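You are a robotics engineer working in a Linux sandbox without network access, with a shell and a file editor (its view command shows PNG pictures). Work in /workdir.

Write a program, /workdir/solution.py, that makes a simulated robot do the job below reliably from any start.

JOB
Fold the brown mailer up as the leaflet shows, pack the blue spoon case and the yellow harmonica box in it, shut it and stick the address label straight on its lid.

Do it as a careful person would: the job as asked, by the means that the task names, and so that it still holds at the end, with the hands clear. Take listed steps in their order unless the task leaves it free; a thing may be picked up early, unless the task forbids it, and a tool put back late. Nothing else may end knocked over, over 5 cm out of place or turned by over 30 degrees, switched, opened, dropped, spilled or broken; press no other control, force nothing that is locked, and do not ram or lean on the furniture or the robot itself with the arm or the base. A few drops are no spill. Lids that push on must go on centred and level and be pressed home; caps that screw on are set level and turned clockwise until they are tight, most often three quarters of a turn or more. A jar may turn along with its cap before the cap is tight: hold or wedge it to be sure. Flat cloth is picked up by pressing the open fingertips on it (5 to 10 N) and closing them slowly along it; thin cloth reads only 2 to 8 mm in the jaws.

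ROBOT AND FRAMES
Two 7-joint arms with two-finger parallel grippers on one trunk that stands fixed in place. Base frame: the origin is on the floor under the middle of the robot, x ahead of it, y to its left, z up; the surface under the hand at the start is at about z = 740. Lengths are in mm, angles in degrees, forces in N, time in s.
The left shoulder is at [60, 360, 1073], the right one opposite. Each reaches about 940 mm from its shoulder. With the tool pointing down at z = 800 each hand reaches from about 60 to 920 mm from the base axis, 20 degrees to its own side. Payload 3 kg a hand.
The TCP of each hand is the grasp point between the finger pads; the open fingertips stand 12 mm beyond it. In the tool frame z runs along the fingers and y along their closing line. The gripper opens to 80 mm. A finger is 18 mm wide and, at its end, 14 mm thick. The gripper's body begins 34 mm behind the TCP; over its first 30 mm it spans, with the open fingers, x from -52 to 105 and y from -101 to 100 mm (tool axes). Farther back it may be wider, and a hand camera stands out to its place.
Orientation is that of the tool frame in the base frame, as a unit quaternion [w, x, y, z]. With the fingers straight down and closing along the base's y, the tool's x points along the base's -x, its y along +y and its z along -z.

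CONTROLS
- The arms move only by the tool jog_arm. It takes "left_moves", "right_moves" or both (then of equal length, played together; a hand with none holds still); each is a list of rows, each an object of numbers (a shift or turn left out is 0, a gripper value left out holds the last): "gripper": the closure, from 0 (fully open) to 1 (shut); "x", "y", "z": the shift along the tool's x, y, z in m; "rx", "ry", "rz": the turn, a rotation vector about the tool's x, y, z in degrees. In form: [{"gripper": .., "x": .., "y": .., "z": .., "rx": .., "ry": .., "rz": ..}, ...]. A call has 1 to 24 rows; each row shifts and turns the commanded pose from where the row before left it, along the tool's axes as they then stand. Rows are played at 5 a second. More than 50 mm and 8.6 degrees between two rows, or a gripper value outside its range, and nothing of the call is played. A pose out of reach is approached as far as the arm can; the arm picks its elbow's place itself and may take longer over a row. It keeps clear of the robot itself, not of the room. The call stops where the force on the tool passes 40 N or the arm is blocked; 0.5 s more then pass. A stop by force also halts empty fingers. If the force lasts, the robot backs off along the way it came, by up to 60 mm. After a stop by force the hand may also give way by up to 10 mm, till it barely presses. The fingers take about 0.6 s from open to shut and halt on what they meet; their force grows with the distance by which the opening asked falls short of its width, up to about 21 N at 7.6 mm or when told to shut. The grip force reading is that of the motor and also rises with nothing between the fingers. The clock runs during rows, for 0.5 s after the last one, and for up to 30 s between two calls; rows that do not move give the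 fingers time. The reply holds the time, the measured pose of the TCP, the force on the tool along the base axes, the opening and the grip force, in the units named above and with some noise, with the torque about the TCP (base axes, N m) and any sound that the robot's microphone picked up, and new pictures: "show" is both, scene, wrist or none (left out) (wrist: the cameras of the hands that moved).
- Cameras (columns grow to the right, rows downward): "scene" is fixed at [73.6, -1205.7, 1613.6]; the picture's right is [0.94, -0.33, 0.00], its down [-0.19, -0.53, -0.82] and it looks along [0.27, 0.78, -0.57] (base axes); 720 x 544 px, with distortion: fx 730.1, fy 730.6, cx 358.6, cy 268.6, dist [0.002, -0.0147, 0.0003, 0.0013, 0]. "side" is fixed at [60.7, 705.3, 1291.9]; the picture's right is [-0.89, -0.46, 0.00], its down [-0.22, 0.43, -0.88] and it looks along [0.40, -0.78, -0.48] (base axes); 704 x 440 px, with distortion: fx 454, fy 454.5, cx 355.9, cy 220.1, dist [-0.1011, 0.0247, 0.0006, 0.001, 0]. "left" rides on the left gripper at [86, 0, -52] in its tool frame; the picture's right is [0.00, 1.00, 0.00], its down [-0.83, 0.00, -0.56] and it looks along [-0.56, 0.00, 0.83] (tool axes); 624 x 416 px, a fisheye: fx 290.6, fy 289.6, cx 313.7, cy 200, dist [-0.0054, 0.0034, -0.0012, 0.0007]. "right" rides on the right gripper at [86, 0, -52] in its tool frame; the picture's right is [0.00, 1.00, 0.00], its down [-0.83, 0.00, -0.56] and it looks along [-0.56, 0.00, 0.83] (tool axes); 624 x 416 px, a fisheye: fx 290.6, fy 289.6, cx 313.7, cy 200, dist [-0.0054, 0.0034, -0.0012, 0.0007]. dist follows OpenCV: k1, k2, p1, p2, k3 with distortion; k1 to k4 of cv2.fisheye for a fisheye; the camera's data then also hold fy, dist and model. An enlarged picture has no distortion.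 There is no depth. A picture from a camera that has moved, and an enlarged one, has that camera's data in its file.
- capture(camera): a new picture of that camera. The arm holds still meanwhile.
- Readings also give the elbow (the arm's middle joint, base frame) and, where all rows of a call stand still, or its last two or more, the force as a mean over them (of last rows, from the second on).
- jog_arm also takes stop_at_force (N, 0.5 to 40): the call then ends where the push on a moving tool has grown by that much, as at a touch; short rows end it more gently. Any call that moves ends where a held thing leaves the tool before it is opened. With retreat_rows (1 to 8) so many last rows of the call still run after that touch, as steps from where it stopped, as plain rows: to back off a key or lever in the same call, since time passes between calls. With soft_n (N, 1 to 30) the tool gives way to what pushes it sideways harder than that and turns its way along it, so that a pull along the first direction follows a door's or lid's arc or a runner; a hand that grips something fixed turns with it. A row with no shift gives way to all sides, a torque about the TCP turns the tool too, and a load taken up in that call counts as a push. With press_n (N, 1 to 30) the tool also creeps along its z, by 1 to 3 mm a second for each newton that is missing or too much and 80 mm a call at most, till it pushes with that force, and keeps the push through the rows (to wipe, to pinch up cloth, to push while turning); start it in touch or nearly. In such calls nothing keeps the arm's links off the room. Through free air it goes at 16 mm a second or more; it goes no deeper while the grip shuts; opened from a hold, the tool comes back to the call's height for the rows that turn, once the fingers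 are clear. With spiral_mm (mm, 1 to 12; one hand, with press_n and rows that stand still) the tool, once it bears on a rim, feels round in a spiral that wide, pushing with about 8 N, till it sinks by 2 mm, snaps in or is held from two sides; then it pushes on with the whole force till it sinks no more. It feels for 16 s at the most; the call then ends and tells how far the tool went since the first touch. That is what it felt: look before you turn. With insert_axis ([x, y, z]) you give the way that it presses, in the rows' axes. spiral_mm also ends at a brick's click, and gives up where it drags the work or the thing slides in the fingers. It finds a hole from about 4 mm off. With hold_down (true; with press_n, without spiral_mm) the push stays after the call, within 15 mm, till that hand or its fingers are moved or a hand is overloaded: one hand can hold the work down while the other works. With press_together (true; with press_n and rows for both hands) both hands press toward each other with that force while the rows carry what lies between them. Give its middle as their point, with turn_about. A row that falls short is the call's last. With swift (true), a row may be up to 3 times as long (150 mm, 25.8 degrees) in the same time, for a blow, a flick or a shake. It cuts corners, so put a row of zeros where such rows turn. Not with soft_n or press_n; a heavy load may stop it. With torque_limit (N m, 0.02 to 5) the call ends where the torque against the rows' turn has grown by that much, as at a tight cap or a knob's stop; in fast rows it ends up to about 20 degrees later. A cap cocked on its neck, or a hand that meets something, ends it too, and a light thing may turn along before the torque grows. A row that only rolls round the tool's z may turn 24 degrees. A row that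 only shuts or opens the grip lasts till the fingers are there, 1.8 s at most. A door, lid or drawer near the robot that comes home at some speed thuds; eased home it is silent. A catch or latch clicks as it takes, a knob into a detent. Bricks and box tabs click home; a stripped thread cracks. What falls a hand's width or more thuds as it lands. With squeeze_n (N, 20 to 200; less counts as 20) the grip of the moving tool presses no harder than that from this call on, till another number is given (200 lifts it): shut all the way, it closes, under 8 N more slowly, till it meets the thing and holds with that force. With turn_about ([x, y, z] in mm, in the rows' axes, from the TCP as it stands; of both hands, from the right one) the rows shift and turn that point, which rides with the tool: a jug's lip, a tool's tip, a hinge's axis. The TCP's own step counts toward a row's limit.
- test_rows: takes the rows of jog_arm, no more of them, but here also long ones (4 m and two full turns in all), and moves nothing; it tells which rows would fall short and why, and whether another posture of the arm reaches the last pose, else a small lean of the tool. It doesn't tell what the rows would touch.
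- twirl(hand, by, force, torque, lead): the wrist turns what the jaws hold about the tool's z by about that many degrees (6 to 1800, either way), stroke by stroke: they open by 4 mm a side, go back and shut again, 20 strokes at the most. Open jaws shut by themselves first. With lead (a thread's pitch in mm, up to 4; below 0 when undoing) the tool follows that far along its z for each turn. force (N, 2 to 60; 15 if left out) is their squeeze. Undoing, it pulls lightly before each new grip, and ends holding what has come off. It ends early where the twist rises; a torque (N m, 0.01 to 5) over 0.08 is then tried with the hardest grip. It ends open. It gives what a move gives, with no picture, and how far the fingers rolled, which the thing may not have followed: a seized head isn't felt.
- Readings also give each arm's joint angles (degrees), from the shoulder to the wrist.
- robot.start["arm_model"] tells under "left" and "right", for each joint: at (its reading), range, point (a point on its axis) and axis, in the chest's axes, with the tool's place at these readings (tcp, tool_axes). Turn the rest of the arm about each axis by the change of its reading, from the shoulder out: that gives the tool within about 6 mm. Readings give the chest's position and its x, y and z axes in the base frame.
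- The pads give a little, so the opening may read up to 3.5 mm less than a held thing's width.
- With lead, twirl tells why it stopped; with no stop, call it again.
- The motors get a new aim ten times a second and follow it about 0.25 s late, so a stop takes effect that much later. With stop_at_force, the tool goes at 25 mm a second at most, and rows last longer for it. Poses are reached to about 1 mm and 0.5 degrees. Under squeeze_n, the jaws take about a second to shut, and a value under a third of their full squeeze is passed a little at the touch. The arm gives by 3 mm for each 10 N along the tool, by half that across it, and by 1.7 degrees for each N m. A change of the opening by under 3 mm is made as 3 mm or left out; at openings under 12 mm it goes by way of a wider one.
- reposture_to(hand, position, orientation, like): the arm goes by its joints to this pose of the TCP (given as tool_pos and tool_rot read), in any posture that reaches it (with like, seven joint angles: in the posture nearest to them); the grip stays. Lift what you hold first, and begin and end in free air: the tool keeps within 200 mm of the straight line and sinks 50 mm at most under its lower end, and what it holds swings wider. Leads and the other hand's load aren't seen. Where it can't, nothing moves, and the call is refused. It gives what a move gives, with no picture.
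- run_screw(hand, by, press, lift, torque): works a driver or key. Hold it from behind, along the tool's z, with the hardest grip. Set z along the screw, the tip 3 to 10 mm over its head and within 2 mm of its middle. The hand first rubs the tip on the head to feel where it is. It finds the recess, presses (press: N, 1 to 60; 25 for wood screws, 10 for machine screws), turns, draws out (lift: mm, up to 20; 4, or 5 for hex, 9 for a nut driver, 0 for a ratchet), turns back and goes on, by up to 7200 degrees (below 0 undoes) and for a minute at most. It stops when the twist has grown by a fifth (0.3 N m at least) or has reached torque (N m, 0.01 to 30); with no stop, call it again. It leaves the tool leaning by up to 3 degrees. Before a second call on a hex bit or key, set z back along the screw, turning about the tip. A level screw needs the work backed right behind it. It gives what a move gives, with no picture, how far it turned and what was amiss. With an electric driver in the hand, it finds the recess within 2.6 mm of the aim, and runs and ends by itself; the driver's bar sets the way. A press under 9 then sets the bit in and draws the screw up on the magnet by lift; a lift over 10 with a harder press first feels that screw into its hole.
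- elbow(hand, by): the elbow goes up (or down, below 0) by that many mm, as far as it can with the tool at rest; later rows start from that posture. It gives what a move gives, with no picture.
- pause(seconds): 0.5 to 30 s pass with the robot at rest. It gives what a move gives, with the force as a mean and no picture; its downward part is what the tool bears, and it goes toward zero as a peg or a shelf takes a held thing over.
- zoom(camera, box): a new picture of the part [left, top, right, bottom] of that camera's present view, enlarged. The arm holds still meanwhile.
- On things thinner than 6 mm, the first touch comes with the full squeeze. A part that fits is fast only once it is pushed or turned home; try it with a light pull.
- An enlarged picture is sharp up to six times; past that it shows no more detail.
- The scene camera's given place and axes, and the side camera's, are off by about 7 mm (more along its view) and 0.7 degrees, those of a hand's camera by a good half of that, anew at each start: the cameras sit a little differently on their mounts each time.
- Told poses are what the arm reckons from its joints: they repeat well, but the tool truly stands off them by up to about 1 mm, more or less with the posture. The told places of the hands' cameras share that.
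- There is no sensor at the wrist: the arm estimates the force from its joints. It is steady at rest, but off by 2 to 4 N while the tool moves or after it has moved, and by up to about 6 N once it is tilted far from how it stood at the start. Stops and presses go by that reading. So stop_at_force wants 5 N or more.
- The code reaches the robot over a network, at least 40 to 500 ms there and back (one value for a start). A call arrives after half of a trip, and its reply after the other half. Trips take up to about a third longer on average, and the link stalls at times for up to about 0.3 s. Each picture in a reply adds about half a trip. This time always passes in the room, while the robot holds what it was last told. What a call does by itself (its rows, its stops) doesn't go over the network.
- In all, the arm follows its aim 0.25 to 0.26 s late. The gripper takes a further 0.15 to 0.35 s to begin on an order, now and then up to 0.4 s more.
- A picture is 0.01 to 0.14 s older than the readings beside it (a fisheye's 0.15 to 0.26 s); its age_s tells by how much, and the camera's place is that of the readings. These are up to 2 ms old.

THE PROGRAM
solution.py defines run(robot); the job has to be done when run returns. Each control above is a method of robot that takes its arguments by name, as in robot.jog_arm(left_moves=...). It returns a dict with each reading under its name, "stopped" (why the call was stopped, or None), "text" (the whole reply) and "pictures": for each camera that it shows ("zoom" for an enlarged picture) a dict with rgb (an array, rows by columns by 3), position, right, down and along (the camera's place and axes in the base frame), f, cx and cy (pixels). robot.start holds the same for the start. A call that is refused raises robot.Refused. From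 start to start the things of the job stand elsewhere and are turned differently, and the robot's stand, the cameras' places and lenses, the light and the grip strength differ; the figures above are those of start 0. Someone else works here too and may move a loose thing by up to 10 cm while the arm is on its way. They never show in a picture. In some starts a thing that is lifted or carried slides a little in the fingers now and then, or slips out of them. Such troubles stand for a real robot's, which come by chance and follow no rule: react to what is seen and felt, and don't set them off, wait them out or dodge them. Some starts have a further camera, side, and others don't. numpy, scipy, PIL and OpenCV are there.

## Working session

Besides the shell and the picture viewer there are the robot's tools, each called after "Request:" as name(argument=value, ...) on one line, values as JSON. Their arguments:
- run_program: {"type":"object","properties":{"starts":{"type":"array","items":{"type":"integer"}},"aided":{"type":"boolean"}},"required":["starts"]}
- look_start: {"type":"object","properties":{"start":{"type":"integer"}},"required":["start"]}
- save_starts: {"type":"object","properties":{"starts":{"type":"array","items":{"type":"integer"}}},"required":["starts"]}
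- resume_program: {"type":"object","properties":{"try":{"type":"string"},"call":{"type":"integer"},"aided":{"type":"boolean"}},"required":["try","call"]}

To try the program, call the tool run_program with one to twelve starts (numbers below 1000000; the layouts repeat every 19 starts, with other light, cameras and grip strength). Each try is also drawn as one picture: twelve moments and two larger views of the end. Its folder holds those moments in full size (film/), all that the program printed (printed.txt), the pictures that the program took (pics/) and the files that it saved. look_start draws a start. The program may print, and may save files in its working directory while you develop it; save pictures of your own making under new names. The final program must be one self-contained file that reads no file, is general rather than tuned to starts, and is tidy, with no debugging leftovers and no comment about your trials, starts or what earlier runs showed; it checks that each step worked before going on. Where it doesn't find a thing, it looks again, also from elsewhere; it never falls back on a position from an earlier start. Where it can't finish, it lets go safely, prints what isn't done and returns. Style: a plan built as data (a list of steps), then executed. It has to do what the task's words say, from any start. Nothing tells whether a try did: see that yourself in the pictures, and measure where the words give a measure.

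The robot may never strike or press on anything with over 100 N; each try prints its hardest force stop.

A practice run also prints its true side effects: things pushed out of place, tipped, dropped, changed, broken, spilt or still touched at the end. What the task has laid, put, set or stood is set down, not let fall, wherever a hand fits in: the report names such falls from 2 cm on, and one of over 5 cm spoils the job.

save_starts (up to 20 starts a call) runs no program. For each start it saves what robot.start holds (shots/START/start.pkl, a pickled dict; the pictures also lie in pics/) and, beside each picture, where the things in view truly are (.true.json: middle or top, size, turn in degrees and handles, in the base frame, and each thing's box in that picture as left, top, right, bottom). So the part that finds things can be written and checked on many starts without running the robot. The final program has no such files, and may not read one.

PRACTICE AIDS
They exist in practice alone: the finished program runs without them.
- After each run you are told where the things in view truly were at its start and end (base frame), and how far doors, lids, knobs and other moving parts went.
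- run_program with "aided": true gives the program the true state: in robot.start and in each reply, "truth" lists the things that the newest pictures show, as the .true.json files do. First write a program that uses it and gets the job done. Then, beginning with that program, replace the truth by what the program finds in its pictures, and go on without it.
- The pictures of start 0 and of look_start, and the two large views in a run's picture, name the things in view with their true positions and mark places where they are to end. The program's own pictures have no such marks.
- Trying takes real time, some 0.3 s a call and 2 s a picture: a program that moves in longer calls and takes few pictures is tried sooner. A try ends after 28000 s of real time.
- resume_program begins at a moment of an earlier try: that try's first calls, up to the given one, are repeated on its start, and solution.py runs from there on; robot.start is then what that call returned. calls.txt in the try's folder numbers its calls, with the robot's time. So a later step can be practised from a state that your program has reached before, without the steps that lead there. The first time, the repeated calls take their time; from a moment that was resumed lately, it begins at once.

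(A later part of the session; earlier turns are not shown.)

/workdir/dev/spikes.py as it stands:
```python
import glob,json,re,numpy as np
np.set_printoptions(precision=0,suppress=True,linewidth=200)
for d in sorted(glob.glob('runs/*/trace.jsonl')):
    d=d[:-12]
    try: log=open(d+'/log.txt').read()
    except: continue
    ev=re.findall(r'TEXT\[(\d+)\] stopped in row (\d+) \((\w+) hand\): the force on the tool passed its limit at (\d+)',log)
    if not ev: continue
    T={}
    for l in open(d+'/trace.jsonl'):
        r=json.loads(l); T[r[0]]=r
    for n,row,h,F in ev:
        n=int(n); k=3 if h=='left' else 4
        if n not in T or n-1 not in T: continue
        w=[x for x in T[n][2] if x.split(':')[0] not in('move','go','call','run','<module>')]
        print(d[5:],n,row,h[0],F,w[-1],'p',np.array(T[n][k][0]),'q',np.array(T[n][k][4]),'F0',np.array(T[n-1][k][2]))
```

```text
truly, at the start (base frame, mm): brown mailer middle [467.0, -89.0, 741.0], turned -38.0 degrees; blue spoon case middle [525.0, 376.0, 756.0], turned 158.0 degrees; brown mailer inside top [470.0, -86.0, 743.0], turned -38.0 degrees; yellow harmonica box middle [489.0, 296.0, 757.0], turned 151.0 degrees; address label middle [418.0, -453.0, 815.0], turned -110.0 degrees; brown mailer right inner wall middle [624.0, -211.0, 741.0], turned to 0.0 degrees (shut 90.0, open 0.0); brown mailer right wall top middle [599.0, -191.0, 741.0], turned to 0.0 degrees (shut 90.0, open 0.0); brown mailer right outer wall middle [573.0, -171.0, 741.0], turned to 0.0 degrees (shut 90.0, open 0.0); brown mailer right front ear middle [513.0, -241.0, 741.0], turned to -0.0 degrees (shut 90.0, open 0.0); brown mailer left lid wing middle [492.0, 128.0, 741.0], turned to 0.0 degrees (shut 90.0, open 0.0); brown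 mailer right back ear middle [626.0, -95.0, 741.0], turned to 0.0 degrees (shut 90.0, open 0.0); sold tray middle [507.0, 336.0, 745.0], turned 155.0 degrees; brown mailer left back ear middle [422.0, 62.0, 741.0], turned to 0.0 degrees (shut 90.0, open 0.0); brown mailer front wall middle [410.0, -163.0, 741.0], turned to 0.0 degrees (shut 90.0, open 0.0); brown mailer tuck flap middle [635.0, 127.0, 741.0], turned to -0.0 degrees (shut 90.0, open 0.0); brown mailer lid middle [581.0, 57.0, 741.0], turned to 0.0 degrees (shut 90.0, open 0.0)
truly, at the end (base frame, mm): brown mailer middle [466.0, 1.0, 741.0], turned -89.0 degrees; blue spoon case middle [507.0, 1.0, 754.0], turned 91.0 degrees; brown mailer inside top [470.0, 1.0, 743.0], turned -89.0 degrees; yellow harmonica box middle [449.0, -1.0, 755.0], turned 92.0 degrees; address label middle [464.0, -17.0, 800.0], turned -89.0 degrees; brown mailer right wall top middle [468.0, -99.0, 801.0], turned to 83.9 degrees (shut 90.0, open 0.0); brown mailer left wall top middle [465.0, 102.0, 801.0], turned to 88.4 degrees (shut 90.0, open 0.0); brown mailer right lid wing middle [468.0, -90.0, 776.0], turned to 91.3 degrees (shut 90.0, open 0.0); brown mailer left lid wing middle [465.0, 93.0, 776.0], turned to 92.1 degrees (shut 90.0, open 0.0); brown mailer right outer wall middle [468.0, -102.0, 771.0], turned to 89.6 degrees (shut 90.0, open 0.0); brown mailer right inner wall middle [468.0, -95.0, 772.0], turned to 95.3 degrees (shut 90.0, open 0.0); brown mailer left outer wall middle [465.0, 105.0, 771.0], turned to 89.5 degrees (shut 90.0, open 0.0); brown mailer left inner wall middle [465.0, 98.0, 772.0], turned to 90.9 degrees (shut 90.0, open 0.0); brown mailer left back ear middle [500.0, 102.0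, 769.0], turned to 89.6 degrees (shut 90.0, open 0.0); brown mailer right back ear middle [503.0, -98.0, 769.0], turned to 89.6 degrees (shut 90.0, open 0.0); brown mailer right front ear middle [433.0, -99.0, 770.0], turned to 89.6 degrees (shut 90.0, open 0.0)
truly, parts that move: brown mailer right inner wall turns from 90 (shut) to 0 (open) degrees: 0 at the start, 0 to 110.1 on the way, 95.3 at the end; brown mailer right wall top turns from 90 (shut) to 0 (open) degrees: 0 at the start, 0 to 98.6 on the way, 83.9 at the end; brown mailer right outer wall turns from 90 (shut) to 0 (open) degrees: 0 at the start, 0 to 90.4 on the way, 89.6 at the end; brown mailer right front ear turns from 90 (shut) to 0 (open) degrees: -0 at the start, -40.4 to 148.1 on the way, 89.6 at the end; brown mailer left lid wing turns from 90 (shut) to 0 (open) degrees: 0 at the start, -1.1 to 161.4 on the way, 92.1 at the end; brown mailer right back ear turns from 90 (shut) to 0 (open) degrees: 0 at the start, 0 to 157.5 on the way, 89.6 at the end; brown mailer left back ear turns from 90 (shut) to 0 (open) degrees: 0 at the start, 0 to 155.2 on the way, 89.6 at the end; brown mailer front wall turns from 90 (shut) to 0 (open) degrees: 0 at the start, 0 to 149.9 on the way, 89.8 at the end
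raise the front wall: stopped in row 11 (right hand): the force on the tool passed its limit at 40 N (the read
crease the back wall: stopped in row 11 (left hand): the force on the tool passed its limit at 40 N (the readi
raise the back wall: the back wall does not stand
raise the back wall: the back wall does not stand
The mailer is folded, packed, shut and labelled.

start 78: the program ran to its end; ended at 719 s after 393 calls; force stops 3, the hardest at 40 N; side effects: none; picture: runs/093_start78/film.png
truly, at the start (base frame, mm): brown mailer middle [379.0, -101.0, 741.0], turned -88.0 degrees; blue spoon case middle [537.0, 272.0, 756.0], turned 67.0 degrees; brown mailer inside top [383.0, -101.0, 743.0], turned -88.0 degrees; yellow harmonica box middle [458.0, 311.0, 757.0], turned 60.0 degrees; address label middle [393.0, -478.0, 815.0], turned -58.0 degrees; sold tray middle [497.0, 292.0, 745.0], turned 64.0 degrees; brown mailer left lid wing middle [562.0, 19.0, 741.0], turned to 0.0 degrees (shut 90.0, open 0.0); brown mailer left back ear middle [467.0, 31.0, 741.0], turned to 0.0 degrees (shut 90.0, open 0.0); brown mailer left inner wall middle [372.0, 97.0, 741.0], turned to 0.0 degrees (shut 90.0, open 0.0); brown mailer left wall top middle [373.0, 65.0, 741.0], turned to 0.0 degrees (shut 90.0, open 0.0); brown mailer left outer wall middle [374.0, 32.0, 741.0], turned to 0.0 degrees (shut 90.0, open 0.0); brown mailer right lid wing middle [570.0, -208.0, 741.0], turned to 0.0 degrees (shut 90.0, open 0.0); brown mailer lid middle [564.0, -95.0, 741.0], turned to 0.0 degrees (shut 90.0, open 0.0); brown mailer right back ear middle [476.0, -226.0, 741.0], turned to 0.0 degrees (shut 90.0, open 0.0); brown mailer back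 wall middle [473.0, -98.0, 741.0], turned to -0.0 degrees (shut 90.0, open 0.0); brown mailer tuck flap middle [653.0, -91.0, 741.0], turned to -0.0 degrees (shut 90.0, open 0.0)
truly, at the end (base frame, mm): brown mailer middle [464.0, -13.0, 741.0], turned -92.0 degrees; blue spoon case middle [504.0, -15.0, 754.0], turned 88.0 degrees; brown mailer inside top [468.0, -14.0, 743.0], turned -92.0 degrees; yellow harmonica box middle [448.0, -14.0, 755.0], turned 88.0 degrees; address label middle [393.0, -478.0, 815.0], turned -58.0 degrees; brown mailer tuck flap middle [481.0, -14.0, 931.0], turned to 63.1 degrees (shut 90.0, open 0.0); brown mailer right lid wing middle [492.0, -106.0, 860.0], turned to 90.5 degrees (shut 90.0, open 0.0); brown mailer lid middle [516.0, -15.0, 862.0], turned to 8.3 degrees (shut 90.0, open 0.0); brown mailer left lid wing middle [497.0, 77.0, 860.0], turned to 91.0 degrees (shut 90.0, open 0.0); brown mailer left wall top middle [467.0, 87.0, 801.0], turned to 88.6 degrees (shut 90.0, open 0.0); brown mailer left front ear middle [431.0, 88.0, 770.0], turned to 89.6 degrees (shut 90.0, open 0.0); brown mailer left outer wall middle [467.0, 90.0, 771.0], turned to 89.5 degrees (shut 90.0, open 0.0); brown mailer left inner wall middle [467.0, 83.0, 772.0], turned to 90.7 degrees (shut 90.0, open 0.0); brown mailer right wall top middle [461.0, -114.0, 801.0], turned to 86.3 degrees (shut 90.0, open 0.0); brown mailer left back ear middle [502.0, 86.0, 769.0], turned to 89.6 degrees (shut 90.0, open 0.0); sold tray middle [497.0, 292.0, 745.0], turned 64.0 degrees
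truly, parts that move: brown mailer left lid wing turns from 90 (shut) to 0 (open) degrees: 0 at the start, -1.7 to 160 on the way, 91 at the end; brown mailer left back ear turns from 90 (shut) to 0 (open) degrees: 0 at the start, 0 to 156.5 on the way, 89.6 at the end; brown mailer left inner wall turns from 90 (shut) to 0 (open) degrees: 0 at the start, 0 to 104.5 on the way, 90.7 at the end; brown mailer left wall top turns from 90 (shut) to 0 (open) degrees: 0 at the start, 0 to 99.2 on the way, 88.6 at the end; brown mailer left outer wall turns from 90 (shut) to 0 (open) degrees: 0 at the start, 0 to 90.4 on the way, 89.5 at the end; brown mailer right lid wing turns from 90 (shut) to 0 (open) degrees: 0 at the start, -1.5 to 158.9 on the way, 90.5 at the end; brown mailer lid turns from 90 (shut) to 0 (open) degrees: 0 at the start, -109.9 to 45.7 on the way, 8.3 at the end; brown mailer right back ear turns from 90 (shut) to 0 (open) degrees: 0 at the start, 0 to 154.7 on the way, 89.6 at the end
shut the lid: stopped in row 8 (left hand): the force on the tool passed its limit at 40 N (the readings are f
shut the lid: stopped in row 9 (left hand): the force on the tool passed its limit at 40 N (the readings are f
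shut the lid: stopped in row 7 (left hand): the force on the tool passed its limit at 40 N (the readings are f
Not done:

start 79: the program ran to its end; ended at 866 s after 454 calls; force stops 1, the hardest at 40 N; side effects: none; picture: runs/093_start79/film.png
truly, at the start (base frame, mm): brown mailer middle [431.0, 33.0, 741.0], turned -118.0 degrees; blue spoon case middle [530.0, 390.0, 756.0], turned 94.0 degrees; brown mailer inside top [434.0, 31.0, 743.0], turned -118.0 degrees; yellow harmonica box middle [442.0, 389.0, 757.0], turned 87.0 degrees; address label middle [354.0, -428.0, 815.0], turned -58.0 degrees; brown mailer back wall middle [513.0, -11.0, 741.0], turned to -0.0 degrees (shut 90.0, open 0.0); brown mailer right back ear middle [452.0, -124.0, 741.0], turned to 0.0 degrees (shut 90.0, open 0.0); brown mailer right lid wing middle [543.0, -155.0, 741.0], turned to 0.0 degrees (shut 90.0, open 0.0); brown mailer right outer wall middle [369.0, -85.0, 741.0], turned to 0.0 degrees (shut 90.0, open 0.0); brown mailer lid middle [595.0, -54.0, 741.0], turned to 0.0 degrees (shut 90.0, open 0.0); brown mailer right wall top middle [353.0, -114.0, 741.0], turned to 0.0 degrees (shut 90.0, open 0.0); sold tray middle [486.0, 389.0, 745.0], turned 91.0 degrees; brown mailer right inner wall middle [338.0, -142.0, 741.0], turned to 0.0 degrees (shut 90.0, open 0.0); brown mailer left inner wall middle [523.0, 208.0, 741.0], turned to 0.0 degrees (shut 90.0, open 0.0); brown mailer left back ear middle [572.0, 103.0, 741.0], turned to 0.0 degrees (shut 90.0, open 0.0); brown mailer right front ear middle [289.0, -38.0, 741.0], turned to -0.0 degrees (shut 90.0, open 0.0)
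truly, at the end (base frame, mm): brown mailer middle [462.0, 3.0, 741.0], turned -90.0 degrees; blue spoon case middle [504.0, 4.0, 754.0], turned 90.0 degrees; brown mailer inside top [466.0, 3.0, 743.0], turned -90.0 degrees; yellow harmonica box middle [446.0, 2.0, 755.0], turned 91.0 degrees; address label middle [460.0, -15.0, 800.0], turned -91.0 degrees; brown mailer left wall top middle [463.0, 103.0, 801.0], turned to 86.3 degrees (shut 90.0, open 0.0); brown mailer right wall top middle [462.0, -98.0, 801.0], turned to 88.1 degrees (shut 90.0, open 0.0); brown mailer right lid wing middle [462.0, -89.0, 776.0], turned to 91.4 degrees (shut 90.0, open 0.0); brown mailer left lid wing middle [463.0, 93.0, 776.0], turned to 93.6 degrees (shut 90.0, open 0.0); brown mailer right outer wall middle [462.0, -101.0, 771.0], turned to 89.5 degrees (shut 90.0, open 0.0); brown mailer left outer wall middle [463.0, 106.0, 771.0], turned to 89.5 degrees (shut 90.0, open 0.0); brown mailer left inner wall middle [463.0, 99.0, 772.0], turned to 93.0 degrees (shut 90.0, open 0.0); brown mailer right inner wall middle [462.0, -94.0, 772.0], turned to 91.2 degrees (shut 90.0, open 0.0); brown mailer right back ear middle [497.0, -98.0, 769.0], turned to 89.6 degrees (shut 90.0, open 0.0); brown mailer left back ear middle [498.0, 102.0, 769.0], turned to 89.6 degrees (shut 90.0, open 0.0); brown mailer left front ear middle [427.0, 103.0, 770.0], turned to 89.6 degrees (shut 90.0, open 0.0)
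truly, parts that move: brown mailer back wall turns from 90 (shut) to 0 (open) degrees: -0 at the start, -0 to 106.9 on the way, 90.6 at the end; brown mailer right back ear turns from 90 (shut) to 0 (open) degrees: 0 at the start, 0 to 155.6 on the way, 89.6 at the end; brown mailer right lid wing turns from 90 (shut) to 0 (open) degrees: 0 at the start, -1.5 to 159.8 on the way, 91.4 at the end; brown mailer right outer wall turns from 90 (shut) to 0 (open) degrees: 0 at the start, 0 to 90.4 on the way, 89.5 at the end; brown mailer lid turns from 90 (shut) to 0 (open) degrees: 0 at the start, -110.8 to 91.5 on the way, 91.5 at the end; brown mailer right wall top turns from 90 (shut) to 0 (open) degrees: 0 at the start, 0 to 99.1 on the way, 88.1 at the end; brown mailer right inner wall turns from 90 (shut) to 0 (open) degrees: 0 at the start, 0 to 109.5 on the way, 91.2 at the end; brown mailer left inner wall turns from 90 (shut) to 0 (open) degrees: 0 at the start, 0 to 104.1 on the way, 93 at the end
shut the lid: stopped in row 8 (left hand): the force on the tool passed its limit at 40 N (the readings are f
The mailer is folded, packed, shut and labelled.

start 80: the program ran to its end; ended at 837 s after 457 calls; force stops 0; side effects: none; picture: runs/093_start80/film.png
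truly, at the start (base frame, mm): brown mailer middle [523.0, -222.0, 741.0], turned -7.0 degrees; blue spoon case middle [560.0, 266.0, 756.0], turned 102.0 degrees; brown mailer inside top [524.0, -218.0, 743.0], turned -7.0 degrees; yellow harmonica box middle [473.0, 253.0, 757.0], turned 95.0 degrees; address label middle [430.0, -492.0, 815.0], turned -96.0 degrees; label feeder middle [465.0, -496.0, 777.0], turned -96.0 degrees; brown mailer tuck flap middle [556.0, 50.0, 741.0], turned to -0.0 degrees (shut 90.0, open 0.0); brown mailer left lid wing middle [433.0, -23.0, 741.0], turned to 0.0 degrees (shut 90.0, open 0.0); brown mailer front wall middle [512.0, -315.0, 741.0], turned to 0.0 degrees (shut 90.0, open 0.0); brown mailer lid middle [546.0, -38.0, 741.0], turned to 0.0 degrees (shut 90.0, open 0.0); brown mailer right front ear middle [640.0, -329.0, 741.0], turned to -0.0 degrees (shut 90.0, open 0.0); sold tray middle [516.0, 260.0, 745.0], turned 99.0 degrees; brown mailer left back ear middle [407.0, -115.0, 741.0], turned to 0.0 degrees (shut 90.0, open 0.0); brown mailer back wall middle [535.0, -129.0, 741.0], turned to -0.0 degrees (shut 90.0, open 0.0); brown mailer left front ear middle [384.0, -298.0, 741.0], turned to -0.0 degrees (shut 90.0, open 0.0); brown mailer right outer wall middle [655.0, -238.0, 741.0], turned to 0.0 degrees (shut 90.0, open 0.0)
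truly, at the end (base frame, mm): brown mailer middle [463.0, -25.0, 741.0], turned -90.0 degrees; blue spoon case middle [504.0, -25.0, 754.0], turned 90.0 degrees; brown mailer inside top [467.0, -26.0, 743.0], turned -90.0 degrees; yellow harmonica box middle [447.0, -27.0, 755.0], turned 92.0 degrees; address label middle [461.0, -47.0, 800.0], turned -87.0 degrees; brown mailer right wall top middle [463.0, -126.0, 801.0], turned to 82.4 degrees (shut 90.0, open 0.0); brown mailer left wall top middle [463.0, 75.0, 801.0], turned to 86.2 degrees (shut 90.0, open 0.0); brown mailer right lid wing middle [463.0, -117.0, 776.0], turned to 90.8 degrees (shut 90.0, open 0.0); brown mailer left lid wing middle [463.0, 66.0, 776.0], turned to 90.7 degrees (shut 90.0, open 0.0); brown mailer right outer wall middle [463.0, -129.0, 771.0], turned to 89.6 degrees (shut 90.0, open 0.0); brown mailer right inner wall middle [463.0, -122.0, 772.0], turned to 96.9 degrees (shut 90.0, open 0.0); brown mailer left outer wall middle [463.0, 78.0, 771.0], turned to 89.5 degrees (shut 90.0, open 0.0); brown mailer left inner wall middle [463.0, 71.0, 772.0], turned to 93.0 degrees (shut 90.0, open 0.0); brown mailer right back ear middle [498.0, -126.0, 769.0], turned to 89.6 degrees (shut 90.0, open 0.0); brown mailer left back ear middle [498.0, 75.0, 769.0], turned to 89.6 degrees (shut 90.0, open 0.0); brown mailer right front ear middle [427.0, -126.0, 770.0], turned to 89.6 degrees (shut 90.0, open 0.0)
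truly, parts that move: brown mailer tuck flap turns from 90 (shut) to 0 (open) degrees: -0 at the start, -0 to 113.5 on the way, 88 at the end; brown mailer left lid wing turns from 90 (shut) to 0 (open) degrees: 0 at the start, -1.5 to 158.9 on the way, 90.7 at the end; brown mailer front wall turns from 90 (shut) to 0 (open) degrees: 0 at the start, 0 to 151.9 on the way, 89.6 at the end; brown mailer lid turns from 90 (shut) to 0 (open) degrees: 0 at the start, -110.3 to 91.5 on the way, 91.5 at the end; brown mailer right front ear turns from 90 (shut) to 0 (open) degrees: -0 at the start, -47.8 to 155.8 on the way, 89.6 at the end; brown mailer left back ear turns from 90 (shut) to 0 (open) degrees: 0 at the start, 0 to 155.8 on the way, 89.6 at the end; brown mailer back wall turns from 90 (shut) to 0 (open) degrees: -0 at the start, -0 to 107.1 on the way, 90.6 at the end; brown mailer left front ear turns from 90 (shut) to 0 (open) degrees: -0 at the start, -47.8 to 156.6 on the way, 89.6 at the end
The mailer is folded, packed, shut and labelled.
```

```bash
cd /workdir; python3 dev/spikes.py | grep 093; wc -l v2/*.py; cat v2/g_close.py
```

```text
093_start70 23 5 l 40 press:280 p [495. 115. 753.] q [ 11.  31.  14. 134. -24.  18. -45.] F0 [-0.  0. -0.]
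093_start71 365 10 l 40 shut:1303 p [418. 105. 816.] q [   7.   16.   23.  146.   90.   27. -148.] F0 [-0.  2.  5.]
093_start73 55 4 l 40 raise_front:834 p [288. -48. 754.] q [ 73.  28. -14. 139. -58.  10. 119.] F0 [ 1. -0.  3.]
093_start73 384 11 l 40 shut:1303 p [420. 105. 818.] q [   7.   15.   23.  146.   91.   27. -148.] F0 [-2. -1.  8.]
093_start74 39 7 l 40 raise_front:831 p [274.  26. 752.] q [ 30.  24.  18. 150. -46.  10.  91.] F0 [ 0. -0. -0.]
093_start76 198 12 r 45 fold_side:1034 p [498. -87. 791.] q [ 26.  25.   7. 135.  40.  15.  -7.] F0 [ 1. -4.  3.]
093_start76 234 13 r 44 fold_side:1034 p [494. -96. 788.] q [ 22.  25.  10. 137.  31.  14.   0.] F0 [ 3. -3.  1.]
093_start76 270 5 r 41 fold_side:1034 p [ 494. -108.  803.] q [ 12.  23.  18. 137.  55.  16. -23.] F0 [ -7. -26.  20.]
093_start77 49 11 r 40 prise_front:808 p [459. -50. 758.] q [ 18.  44.  14. 104.  10.  70.  23.] F0 [ 3.  1. 11.]
093_start77 93 11 l 40 crease_back:915 p [363.  36. 797.] q [  9.  21.  32. 150.  -5.   8. -46.] F0 [ 0.  1. -0.]
093_start78 359 8 l 40 shut:1303 p [416.  92. 817.] q [   7.   16.   25.  146.   91.   26. -147.] F0 [-0.  0.  8.]
093_start78 374 9 l 40 shut:1303 p [418.  95. 816.] q [   1.   17.   31.  145.   90.   24. -147.] F0 [-0. -0. 10.]
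093_start78 390 7 l 40 shut:1303 p [420.  93. 816.] q [   4.   17.   28.  145.   88.   26. -146.] F0 [-0.  2.  3.]
093_start79 366 8 l 40 shut:1303 p [417. 106. 817.] q [   8.   15.   22.  147.   90.   27. -147.] F0 [4. 3. 6.]
  127 v2/a_head.py
  159 v2/b_arms.py
  287 v2/c_sight.py
  170 v2/d_job.py
  350 v2/e_fold.py
  156 v2/f_pack.py
  187 v2/g_close.py
   64 v2/h_plan.py
   86 v2/z_dev.py
 1586 total
# ---------------------------------------------------------------- shutting

def crease_tuck(job):
    """Bring the lid up by its tuck flap, and bend the flap well in on the way."""
    if job.bends["lid"] > -40:
        return
    release(job, RIGHT)
    job.look(loose=OPEN_LID)
    hold_rim(job, LEFT)
    rise = take_tuck(job, RIGHT, 92)

    def raised(a, width=0, out=0):
        return tuck_grip(job.box, RIGHT, a, np.interp(a, [25, 100], [92, 150]), width, out)

    job.go(RIGHT, *map(raised, span(rise, 100, 5)))
    job.wait(2)
    #@ job.log('100')
    job.go(RIGHT, *map(raised, span(100, 70, 5)))
    job.grip(RIGHT, 60)
    job.go(RIGHT, raised(70, 60, 50))
    job.holds[RIGHT] = None
    job.look(loose={"lid": (-65, -40, -18), "tuck": (64, 60, 55)})
    require(job.bends["lid"] > -40, "the lid has not come up")


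# The back finger's way with the lid: the lid's angle, the finger's distance from its edge, and its slant to it.
LID_WAY = [(-40, 15, 85), (-20, 15, 70), (0, 15, 50), (15, 22, 38), (30, 30, 25), (44, 47, 14), (54, 47, 14)]


def shut(job):
    """The right hand takes the lid and its tuck flap between its fingers, and steers the flap into the box;
    the left one steadies the box, and then backs it."""
    box = job.box

    def astride(v, z, width, lean=0):
        return box.tool(RIGHT, (10, v, z), 0, (5, lean), width, (0, -width / 2, TIP))

    def on_lid(past, inset, slant, width):
        """The back finger on the lid, which stands `past` beyond upright; the front one before the flap."""
        v, z = arc((64, HINGE), 124.7 - inset, 90 + past)
        return astride(v + 1.4 * cos(past), z + 1.4 * sin(past), width, 90 - past - slant)

    def backstop(v, z, u=30):
        return box.tool(LEFT, (u, v, z), 90, (0, 38), 80, (-9, 0, TIP))

    hold_rim(job, LEFT)
    way = [entry for entry in LID_WAY[:-1] if entry[0] > job.bends["lid"] - 14] or LID_WAY[-1:]
    first, past = on_lid(*way[0], 80), way[-1][0]
    behind = first._replace(p=first.p + box.R @ (0, 35 * cos(way[0][0]), 35 * max(sin(way[0][0]), 0)))
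    job.travel({RIGHT: behind._replace(p=behind.p - 48 * behind.R[:, 2])}, 235)
    job.go(RIGHT, behind, step=12)
    job.go(RIGHT, *(on_lid(*entry, 80) for entry in way), step=6)
    #@ job.log('44')
    job.go(RIGHT, *(on_lid(past, 47, 14 + 22 * part, 80 - 34 * part) for part in span(0, 1, 0.1)))
    #@ job.log('folded')
    job.go(LEFT, job.shifted(LEFT, 8 * UP), box.tool(LEFT, (160, -44, 90), 0, (38, 0), 0), step=10)
    job.holds[LEFT] = None
    job.move({LEFT: [box.tool(LEFT, (170, 130, 90), 0, (30, 0), 0)], RIGHT: [on_lid(54, 47, 36, 46)]})
    job.go(LEFT, *job.swing(LEFT, job.aim[LEFT], backstop(130, 60, 70)), backstop(110, 45))
    job.go(LEFT, backstop(66, 42), step=5)
    #@ job.log('stop')
    job.go(RIGHT, *(on_lid(a, 47, 36, 43) for a in span(54, 75, 2)))
    #@ job.log('75')
    job.go(RIGHT, *(on_lid(75 + 5 * part, 47, 36 - 30 * part, 46 + 14 * part) for part in span(0, 1, 0.1)))
    job.go(RIGHT, astride(-10, 80, 40), astride(-36, 82, 0), step=10)
    #@ job.log('sprung')
    job.go(RIGHT, astride(-36, 59.5, 0), step=1.5)
    job.wait(2)
    #@ job.log('pressed')
    job.move({RIGHT: [astride(-36, 130, 0)], LEFT: [backstop(110, 80)]}, step=10)
    job.look(loose={"lid": (55, 90), "tuck": (80, 90)})
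    require(job.bends["lid"] > 82, "the lid has sprung open")
    job.bends.update({"lid": 90, "tuck": 90})


# ---------------------------------------------------------------- the label

LABEL_PLACE = 20    # the leaflet shows the label upright, this far right of the lid's middle


def label_grip(label, side, u, z, width, lean):
    """The jaws from the side over the label's free end, the lower fingertip at u, z."""
    return label.tool(side, (u, -37, z), -90, (lean, 0), width, (0, width / 2, TIP))


def label_spot(job):
    return job.box.at(LABEL_PLACE, 1, RIM - 0.8)


def label_on_lid(job):
    """Where the last pictures show the label on the lid, or None."""
    found = fit(job.views, LABEL, label_spot(job), loose={"z": 2}, reaches=(20, 12, 8, 5, 3, 3))
    #@ print('      on lid %.2f' % found.support['all'], label_spot(job).local(found.frame.origin), '%.1f' % wrap(found.frame.yaw - job.box.yaw))
    return found.frame if found.support["all"] > 0.5 else None


def peel_label(job):
    """Take the label off its feeder, with the hand that has room for it."""
    label = upright(find(job, LABEL, RIGHT, FEEDER, lambda place: upright(place).tool(RIGHT, (0, 50, 125), -90, width=80)))
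    job.face = job.views[0].face(label, -3)
    wrist = label.world((190, -37, 0))
    side = RIGHT if math.hypot(wrist[0] - 60, wrist[1] + 360) > 325 else LEFT
    if side == LEFT:
        job.travel({RIGHT: Pose(np.array([450.0, -640.0, TABLE + 360]), attitude(-135), 80)}, 260)

    def jaws(u, z, width):
        return label_grip(label, side, u, z, width, 48)

    job.travel({side: jaws(60, 45, 30)}, 190)
    job.go(side, jaws(45, 9, 30), jaws(17, 3, 30), step=8)
    job.go(side, *(jaws(17, 3 + (30 - width) * 0.2, width) for width in span(24, 0, 6)))
    job.holds[side] = "label"
    #@ job.log('pinch')
    job.go(side, jaws(10, 35, 0), jaws(5, 60, 0), step=3)
    job.go(side, jaws(5, 95, 0))
    #@ job.log('peeled')


def lay_label(job):
    """One hand lays the label's free edge on the lid, and the other pins it there."""
    if "label" not in job.holds.values():
        job.look()
        if job.face is not None and label_on_lid(job):
            return
        peel_label(job)
    side = LEFT if job.holds[LEFT] == "label" else RIGHT

    def jaws(u, z, v=0):
        return label_grip(label_spot(job).at(side * 5, v), side, u, z, 0, 32)

    def pin(v, z):
        return label_spot(job).tool(-side, (4, v, z), 90, (0, 35), 26, (9, 0, TIP))

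    job.travel({side: jaws(-7, 58)}, 170)
    job.look()
    job.go(side, jaws(-7, 58))
    spot = label_spot(job)
    job.travel({-side: spot.tool(-side, (130, 30, 110), 0, (10, 0), 80)}, 150)
    hanging = spot.at(-side * 11, 0, 36.5).tipped((0, 0, 0), v=-side * 61)
    seen = recognise(job.photograph(-side)[0], job.face, hanging)
    #@ job.spotted(LABEL, hanging)
    if not seen:
        job.holds[side] = None
        raise Trouble("the label is not in the jaws")
    level = seen.carry(jaws(-7, 58), hanging)

    def trued(u, z, width=0, v=0):
        return Pose(level.p + jaws(u, z, v).p - jaws(-7, 58).p, level.R, width)

    job.go(side, level)
    job.go(-side, spot.tool(-side, (200, 100, 90), 0, (10, 0)))
    job.go(-side, *job.swing(-side, job.aim[-side], pin(120, 70)))
    #@ job.log('over')
    job.go(side, trued(-7, 44), trued(3, 36), trued(9, 24), step=2)
    #@ job.log('laid'); job.spotted(LABEL, spot)
    job.go(-side, pin(36, 35), pin(36, 10), step=12)
    job.press({-side: pin(36, 0)}, 10)
    job.grip(side, 8)
    job.holds[side] = None
    job.go(side, trued(16, 22, 8, -28), step=2)
    #@ job.log('away'); job.spotted(LABEL, spot)
    job.move({side: [trued(30, 40, 8, -35), trued(160, 90, 8, -35)], -side: [pin(36, 8), pin(36, 40)]}, step=15)
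    job.look()
    require(label_on_lid(job), "the label does not lie on the lid")


def press_label(job):
    """Press the label on all over, and see that it and the lid lie as they should."""
    label = label_on_lid(job)
    require(label, "the label does not lie on the lid")
    u, v, _ = job.box.local(label.origin)
    spot = job.box.at(u, v, RIM - 2.3)

    def dab(u, v, z):
        return spot.tool(RIGHT, (u, v, z + v * 0.026), 0, width=0)

    job.travel({LEFT: spot.tool(LEFT, (220, 0, 230), 0), RIGHT: dab(0, 0, 10)}, 110)
    for u, v in itertools.product((-24, -8, 8, 24), (33, 0, -33)):
        job.go(RIGHT, *(dab(u, v, z) for z in (5, 5, 0, -3, -3, -3, 5)))
    job.go(RIGHT, job.shifted(RIGHT, 60 * UP))
    job.look(loose={"lid": (55, 90), "tuck": (80, 90)})
    require(job.bends["lid"] > 82, "the lid has sprung open")
    label = label_on_lid(job)
    #@ job.spotted(LABEL, label_spot(job))
    require(label and abs(wrap(label.yaw - job.box.yaw)) < 5, "the label does not lie straight on the lid")
```

```bash
cd /workdir; cat v2/a_head.py v2/b_arms.py
```

```text
"""Fold the mailer, pack the spoon case and the harmonica box, shut it and label it.

Lengths are in mm, angles in degrees. Places on the mailer are given in its own frame: u along
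its length (to the right as seen from its front), v toward its lid, z above the table. Moves are
written for the right side; `side` -1 mirrors them for the left hand.
"""
import copy
import itertools
import math
import re
from collections import namedtuple

import cv2
import numpy as np
from scipy.optimize import least_squares
from scipy.spatial.transform import Rotation

LEFT, RIGHT = -1, 1
NAME = {LEFT: "left", RIGHT: "right"}
UP = np.array([0.0, 0.0, 1.0])
TABLE = 740.0       # height of the table top
TIP = 12.0          # the fingertips stand this far beyond the TCP
TCP = (0, 0, 0)
BOARD = 2.8         # thickness of the card
HINGE = 60.4        # height of the lid's crease on the folded box
RIM = 61.8          # height of its walls
TRAY = 5.0          # height of the tray's floor
FEEDER = 75.0       # height of the label on its feeder
SQUARE = -90.0      # the turn at which the mailer's front faces the robot
POSTURE = [-3, 0, 30, 138, 0, 46, -65]      # joint angles with the elbow swung a little outward

Pose = namedtuple("Pose", "p R width")


class Trouble(Exception):
    """A step did not do what it should."""


def require(condition, complaint):
    if not condition:
        raise Trouble(complaint)


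# ---------------------------------------------------------------- geometry

def sin(deg):
    return np.sin(np.radians(deg))


def cos(deg):
    return np.cos(np.radians(deg))


def turn(x=0.0, y=0.0, z=0.0):
    """Rotation matrix of a rotation vector."""
    return cv2.Rodrigues(np.radians([x, y, z]))[0]


def turn_of(R):
    return Rotation.from_matrix(R).as_rotvec(degrees=True)


def wrap(deg, period=360.0):
    return (deg + period / 2) % period - period / 2


def span(first, last, step):
    return np.linspace(first, last, max(1, math.ceil(abs(last - first) / step - 1e-9)) + 1)


def arc(centre, radius, angle, sign=1):
    return centre[0] + sign * radius * cos(angle), centre[1] + radius * sin(angle)


def attitude(camera, lean=(0.0, 0.0)):
    """Fingers down, the hand's camera toward the azimuth `camera`, the wrist leant along `lean`."""
    return turn(-lean[1], lean[0]) @ turn(z=camera) @ np.diag([1.0, -1.0, -1.0])


class Frame:
    """A place and a turn on the table."""

    def __init__(self, x, y, yaw, z=0.0):
        self.origin = np.array([x, y, TABLE + z])
        self.R = turn(z=yaw)

    @property
    def yaw(self):
        return math.degrees(math.atan2(self.R[1, 0], self.R[0, 0]))

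    def world(self, point):
        return self.origin + np.asarray(point, float) @ self.R.T

    def local(self, point):
        return (point - self.origin) @ self.R

    def at(self, u, v, z=0.0, yaw=0.0):
        other = copy.copy(self)
        other.origin, other.R = self.world((u, v, z)), self.R @ turn(z=yaw)
        return other

    def toward(self, other, part):
        return self.at(*self.local(other.origin) * part, wrap(other.yaw - self.yaw) * part)

    def near(self, other, mm, deg):
        return np.linalg.norm(self.origin - other.origin) <= mm and abs(wrap(self.yaw - other.yaw)) <= deg

    def tipped(self, about, u=0.0, v=0.0):
        """This frame turned round its point `about` by so many degrees about u and v."""
        other = copy.copy(self)
        other.R = self.R @ turn(u, v)
        other.origin = self.world(about) - other.R @ np.asarray(about, float)
        return other

    def tool(self, side, point, camera, lean=(0, 0), width=None, contact=(0, 0, TIP)):
        """The tool pose that puts the tool's point `contact` at `point`."""
        R = attitude(camera, lean)
        p = np.asarray(point, float) - R @ contact
        if side == LEFT:
            p, R = p * [-1, 1, 1], np.diag([-1, 1, 1]) @ R @ np.diag([1, -1, 1])
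        return Pose(self.world(p), self.R @ R, width)

    def carry(self, pose, other):
        """Where a pose goes when this frame goes to the other."""
        return Pose(other.world(self.local(pose.p)), other.R @ self.R.T @ pose.R, pose.width)


# ---------------------------------------------------------------- arms

class Arms:
    """Turns lists of tool poses into jog rows, and keeps where each hand aims and what it holds."""

    def __init__(self, robot):
        self.robot = robot
        self.state = robot.start
        self.aim = {side: self.pose(side) for side in NAME}
        self.holds = dict.fromkeys(NAME)
        self.clicks = 0

    def pose(self, side):
        w, x, y, z = self.state[NAME[side] + "_tool_rot"]
        return Pose(np.array(self.state[NAME[side] + "_tool_pos"], float),
                    Rotation.from_quat([x, y, z, w]).as_matrix(), self.state[NAME[side] + "_width"])

    def force(self, side):
        return np.array(self.state[NAME[side] + "_contact_force"], float)

    def call(self, control, **arguments):
        try:
            reply = getattr(self.robot, control)(**arguments)
        except self.robot.Refused as refusal:
            self.settle(NAME)
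            raise Trouble(f"{control} was refused: {refusal}") from refusal
        if "left_tool_pos" in reply:
            self.state = reply
        self.clicks += len(re.findall(r"\bclick", "".join(re.findall(r"heard:.*", reply["text"]))))
        return reply

    def wait(self, seconds):
        self.call("pause", seconds=seconds)

    def joints(self, side):
        return np.array(self.state[NAME[side] + "_joint angles"], float)

    def raise_elbow(self, side):
        """The elbow wanders as the hand turns; this brings it back over the arm."""
        if not 0 < self.joints(side)[2] < 50:
            self.call("elbow", hand=NAME[side], by=200)

    def untwist(self, side, goal):
        """At a pose high in free air, take the posture that keeps the forearm clear of the other one."""
        if np.any(np.abs(self.joints(side) - POSTURE)[[2, 4]] > (8, 60)):
            x, y, z, w = Rotation.from_matrix(goal.R).as_quat()
            self.call("reposture_to", hand=NAME[side], position=goal.p.tolist(), orientation=[w, x, y, z],
                      like=POSTURE)
            self.settle([side])

    def settle(self, sides):
        """After a stop the hands aim where they stand."""
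        self.aim.update({side: self.pose(side)._replace(width=None) for side in sides})

    def go(self, side, *poses, **options):
        self.move({side: poses}, **options)

    def grip(self, side, width):
        self.go(side, self.aim[side]._replace(width=width))

    def shifted(self, side, shift, width=None):
        return Pose(self.aim[side].p + shift, self.aim[side].R, width)

    def move(self, paths, step=45.0):
        """Play the paths ({side: [Pose]}) together, at most `step` mm a row."""
        stops, halts = self.stops(paths, step), 0
        while count := max(map(len, stops.values())):
            size = math.ceil(count / math.ceil(count / 24))
            reply = self.call("jog_arm", **{NAME[side] + "_moves": [self.row(side, stop) for stop in way[:size]]
                                            for side, way in stops.items()})
            why = reply["stopped"]
            miss = max(np.linalg.norm(self.pose(side).p - self.aim[side].p) for side in paths)
            if why or miss > 20 or "out of reach" in reply["text"]:
                self.settle(paths)
                halts += 1
                slip = re.search(r"in row (\d+) \((\w+) hand\): the held thing left", reply["text"])
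                if slip and halts < 5 and not self.holds[LEFT if slip.group(2) == "left" else RIGHT]:
                    stops = self.stops({side: way[min(int(slip.group(1)), size) - 1:] for side, way in stops.items()}, step)
                    continue        # card slid off a pad that only pushed it
                require(not why and miss <= 20, why or "an arm fell short of its pose")
            stops = {side: way[size:] for side, way in stops.items()}

    def stops(self, paths, step):
        stops, last = {side: [] for side in paths}, dict(self.aim)
        for i in range(max(map(len, paths.values()))):
            goals = {side: path[min(i, len(path) - 1)] for side, path in paths.items()}
            turns = {side: turn_of(last[side].R.T @ goal.R) for side, goal in goals.items()}
            rows = max(max(np.linalg.norm(goal.p - last[side].p) / step, np.linalg.norm(turns[side]) / 8.0)
                       for side, goal in goals.items())
            rows = max(1, math.ceil(rows - 1e-6))
            for side, goal in goals.items():
                p, R, _ = last[side]
                stops[side] += [Pose(p + (goal.p - p) * k / rows, R @ turn(*turns[side] * k / rows), goal.width)
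                                for k in range(1, rows + 1)]
            last.update(goals)
        return stops

    def row(self, side, goal):
        at = self.aim[side]
        numbers = np.r_[at.R.T @ (goal.p - at.p) / 1000, turn_of(at.R.T @ goal.R)]
        row = dict(zip(("x", "y", "z", "rx", "ry", "rz"), map(float, numbers)))
        if goal.width is not None:
            row["gripper"] = float(np.clip(1 - goal.width / 80, 0, 1))
        self.aim[side] = goal
        return row

    @staticmethod
    def swing(side, start, goal):
        """A straight path on which the wrist rolls the way that its last joint allows."""
        def split(R):
            axis = np.cross(-UP, R[:, 2])
            size = np.linalg.norm(axis)
            tilt = axis / (size + 1e-12) * math.degrees(math.atan2(size, -R[2, 2]))
            x = turn(*-tilt) @ R[:, 0]
            roll = side * math.degrees(math.atan2(-x[1], -x[0]))
            return np.r_[tilt, 180 + side * (wrap(roll - 80) + 80)]

        a, b = split(start.R), split(goal.R)
        return [Pose(start.p + (goal.p - start.p) * part, turn(*mix[:3]) @ attitude(mix[3]), goal.width)
                for part in span(0, 1, 1 / 6)[1:] for mix in [a + (b - a) * part]]

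    def travel(self, goals, height, **options):
        """Up to the height over the table, across, and down to the goals ({side: Pose})."""
        def aloft(pose):
            return pose._replace(p=np.r_[pose.p[:2], max(pose.p[2], TABLE + height)])

        tops = {side: aloft(self.shifted(side, 0)) for side in goals}
        self.move({side: [tops[side], *self.swing(side, tops[side], aloft(goal)), goal]
                   for side, goal in goals.items()}, **options)
        for side in goals:
            self.raise_elbow(side)

    def rise(self, goals):
        """Go up to poses high in free air ({side: Pose}), and end there in a good posture."""
        try:
            self.travel(goals, 150)
        except Trouble:
            require(all(self.pose(side).p[2] > TABLE + 130 for side in goals), "a hand cannot rise")
        for side, goal in goals.items():
            self.untwist(side, goal)
        if any(abs(self.pose(side).width - goal.width) > 5 for side, goal in goals.items()):
            self.move({side: [goal] for side, goal in goals.items()})

    def press(self, poses, newtons):
        """Bring the tools down on what lies at the poses ({side: Pose}) till each bears so many newtons."""
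        def sunk(depths):
            return {side: [pose._replace(p=pose.p - UP * depths[side])] for side, pose in poses.items()}

        self.move(sunk(dict.fromkeys(poses, -4)), step=8)
        idle = {side: self.force(side)[2] for side in poses}
        depths = dict.fromkeys(poses, 1.0)
        for _ in range(3):
            self.move(sunk(depths), step=1)
            lack = {side: newtons - self.force(side)[2] + idle[side] for side in poses}
            if max(map(abs, lack.values())) < 1.5:
                break
            depths = {side: depths[side] + lack[side] / 3.3 for side in poses}
```

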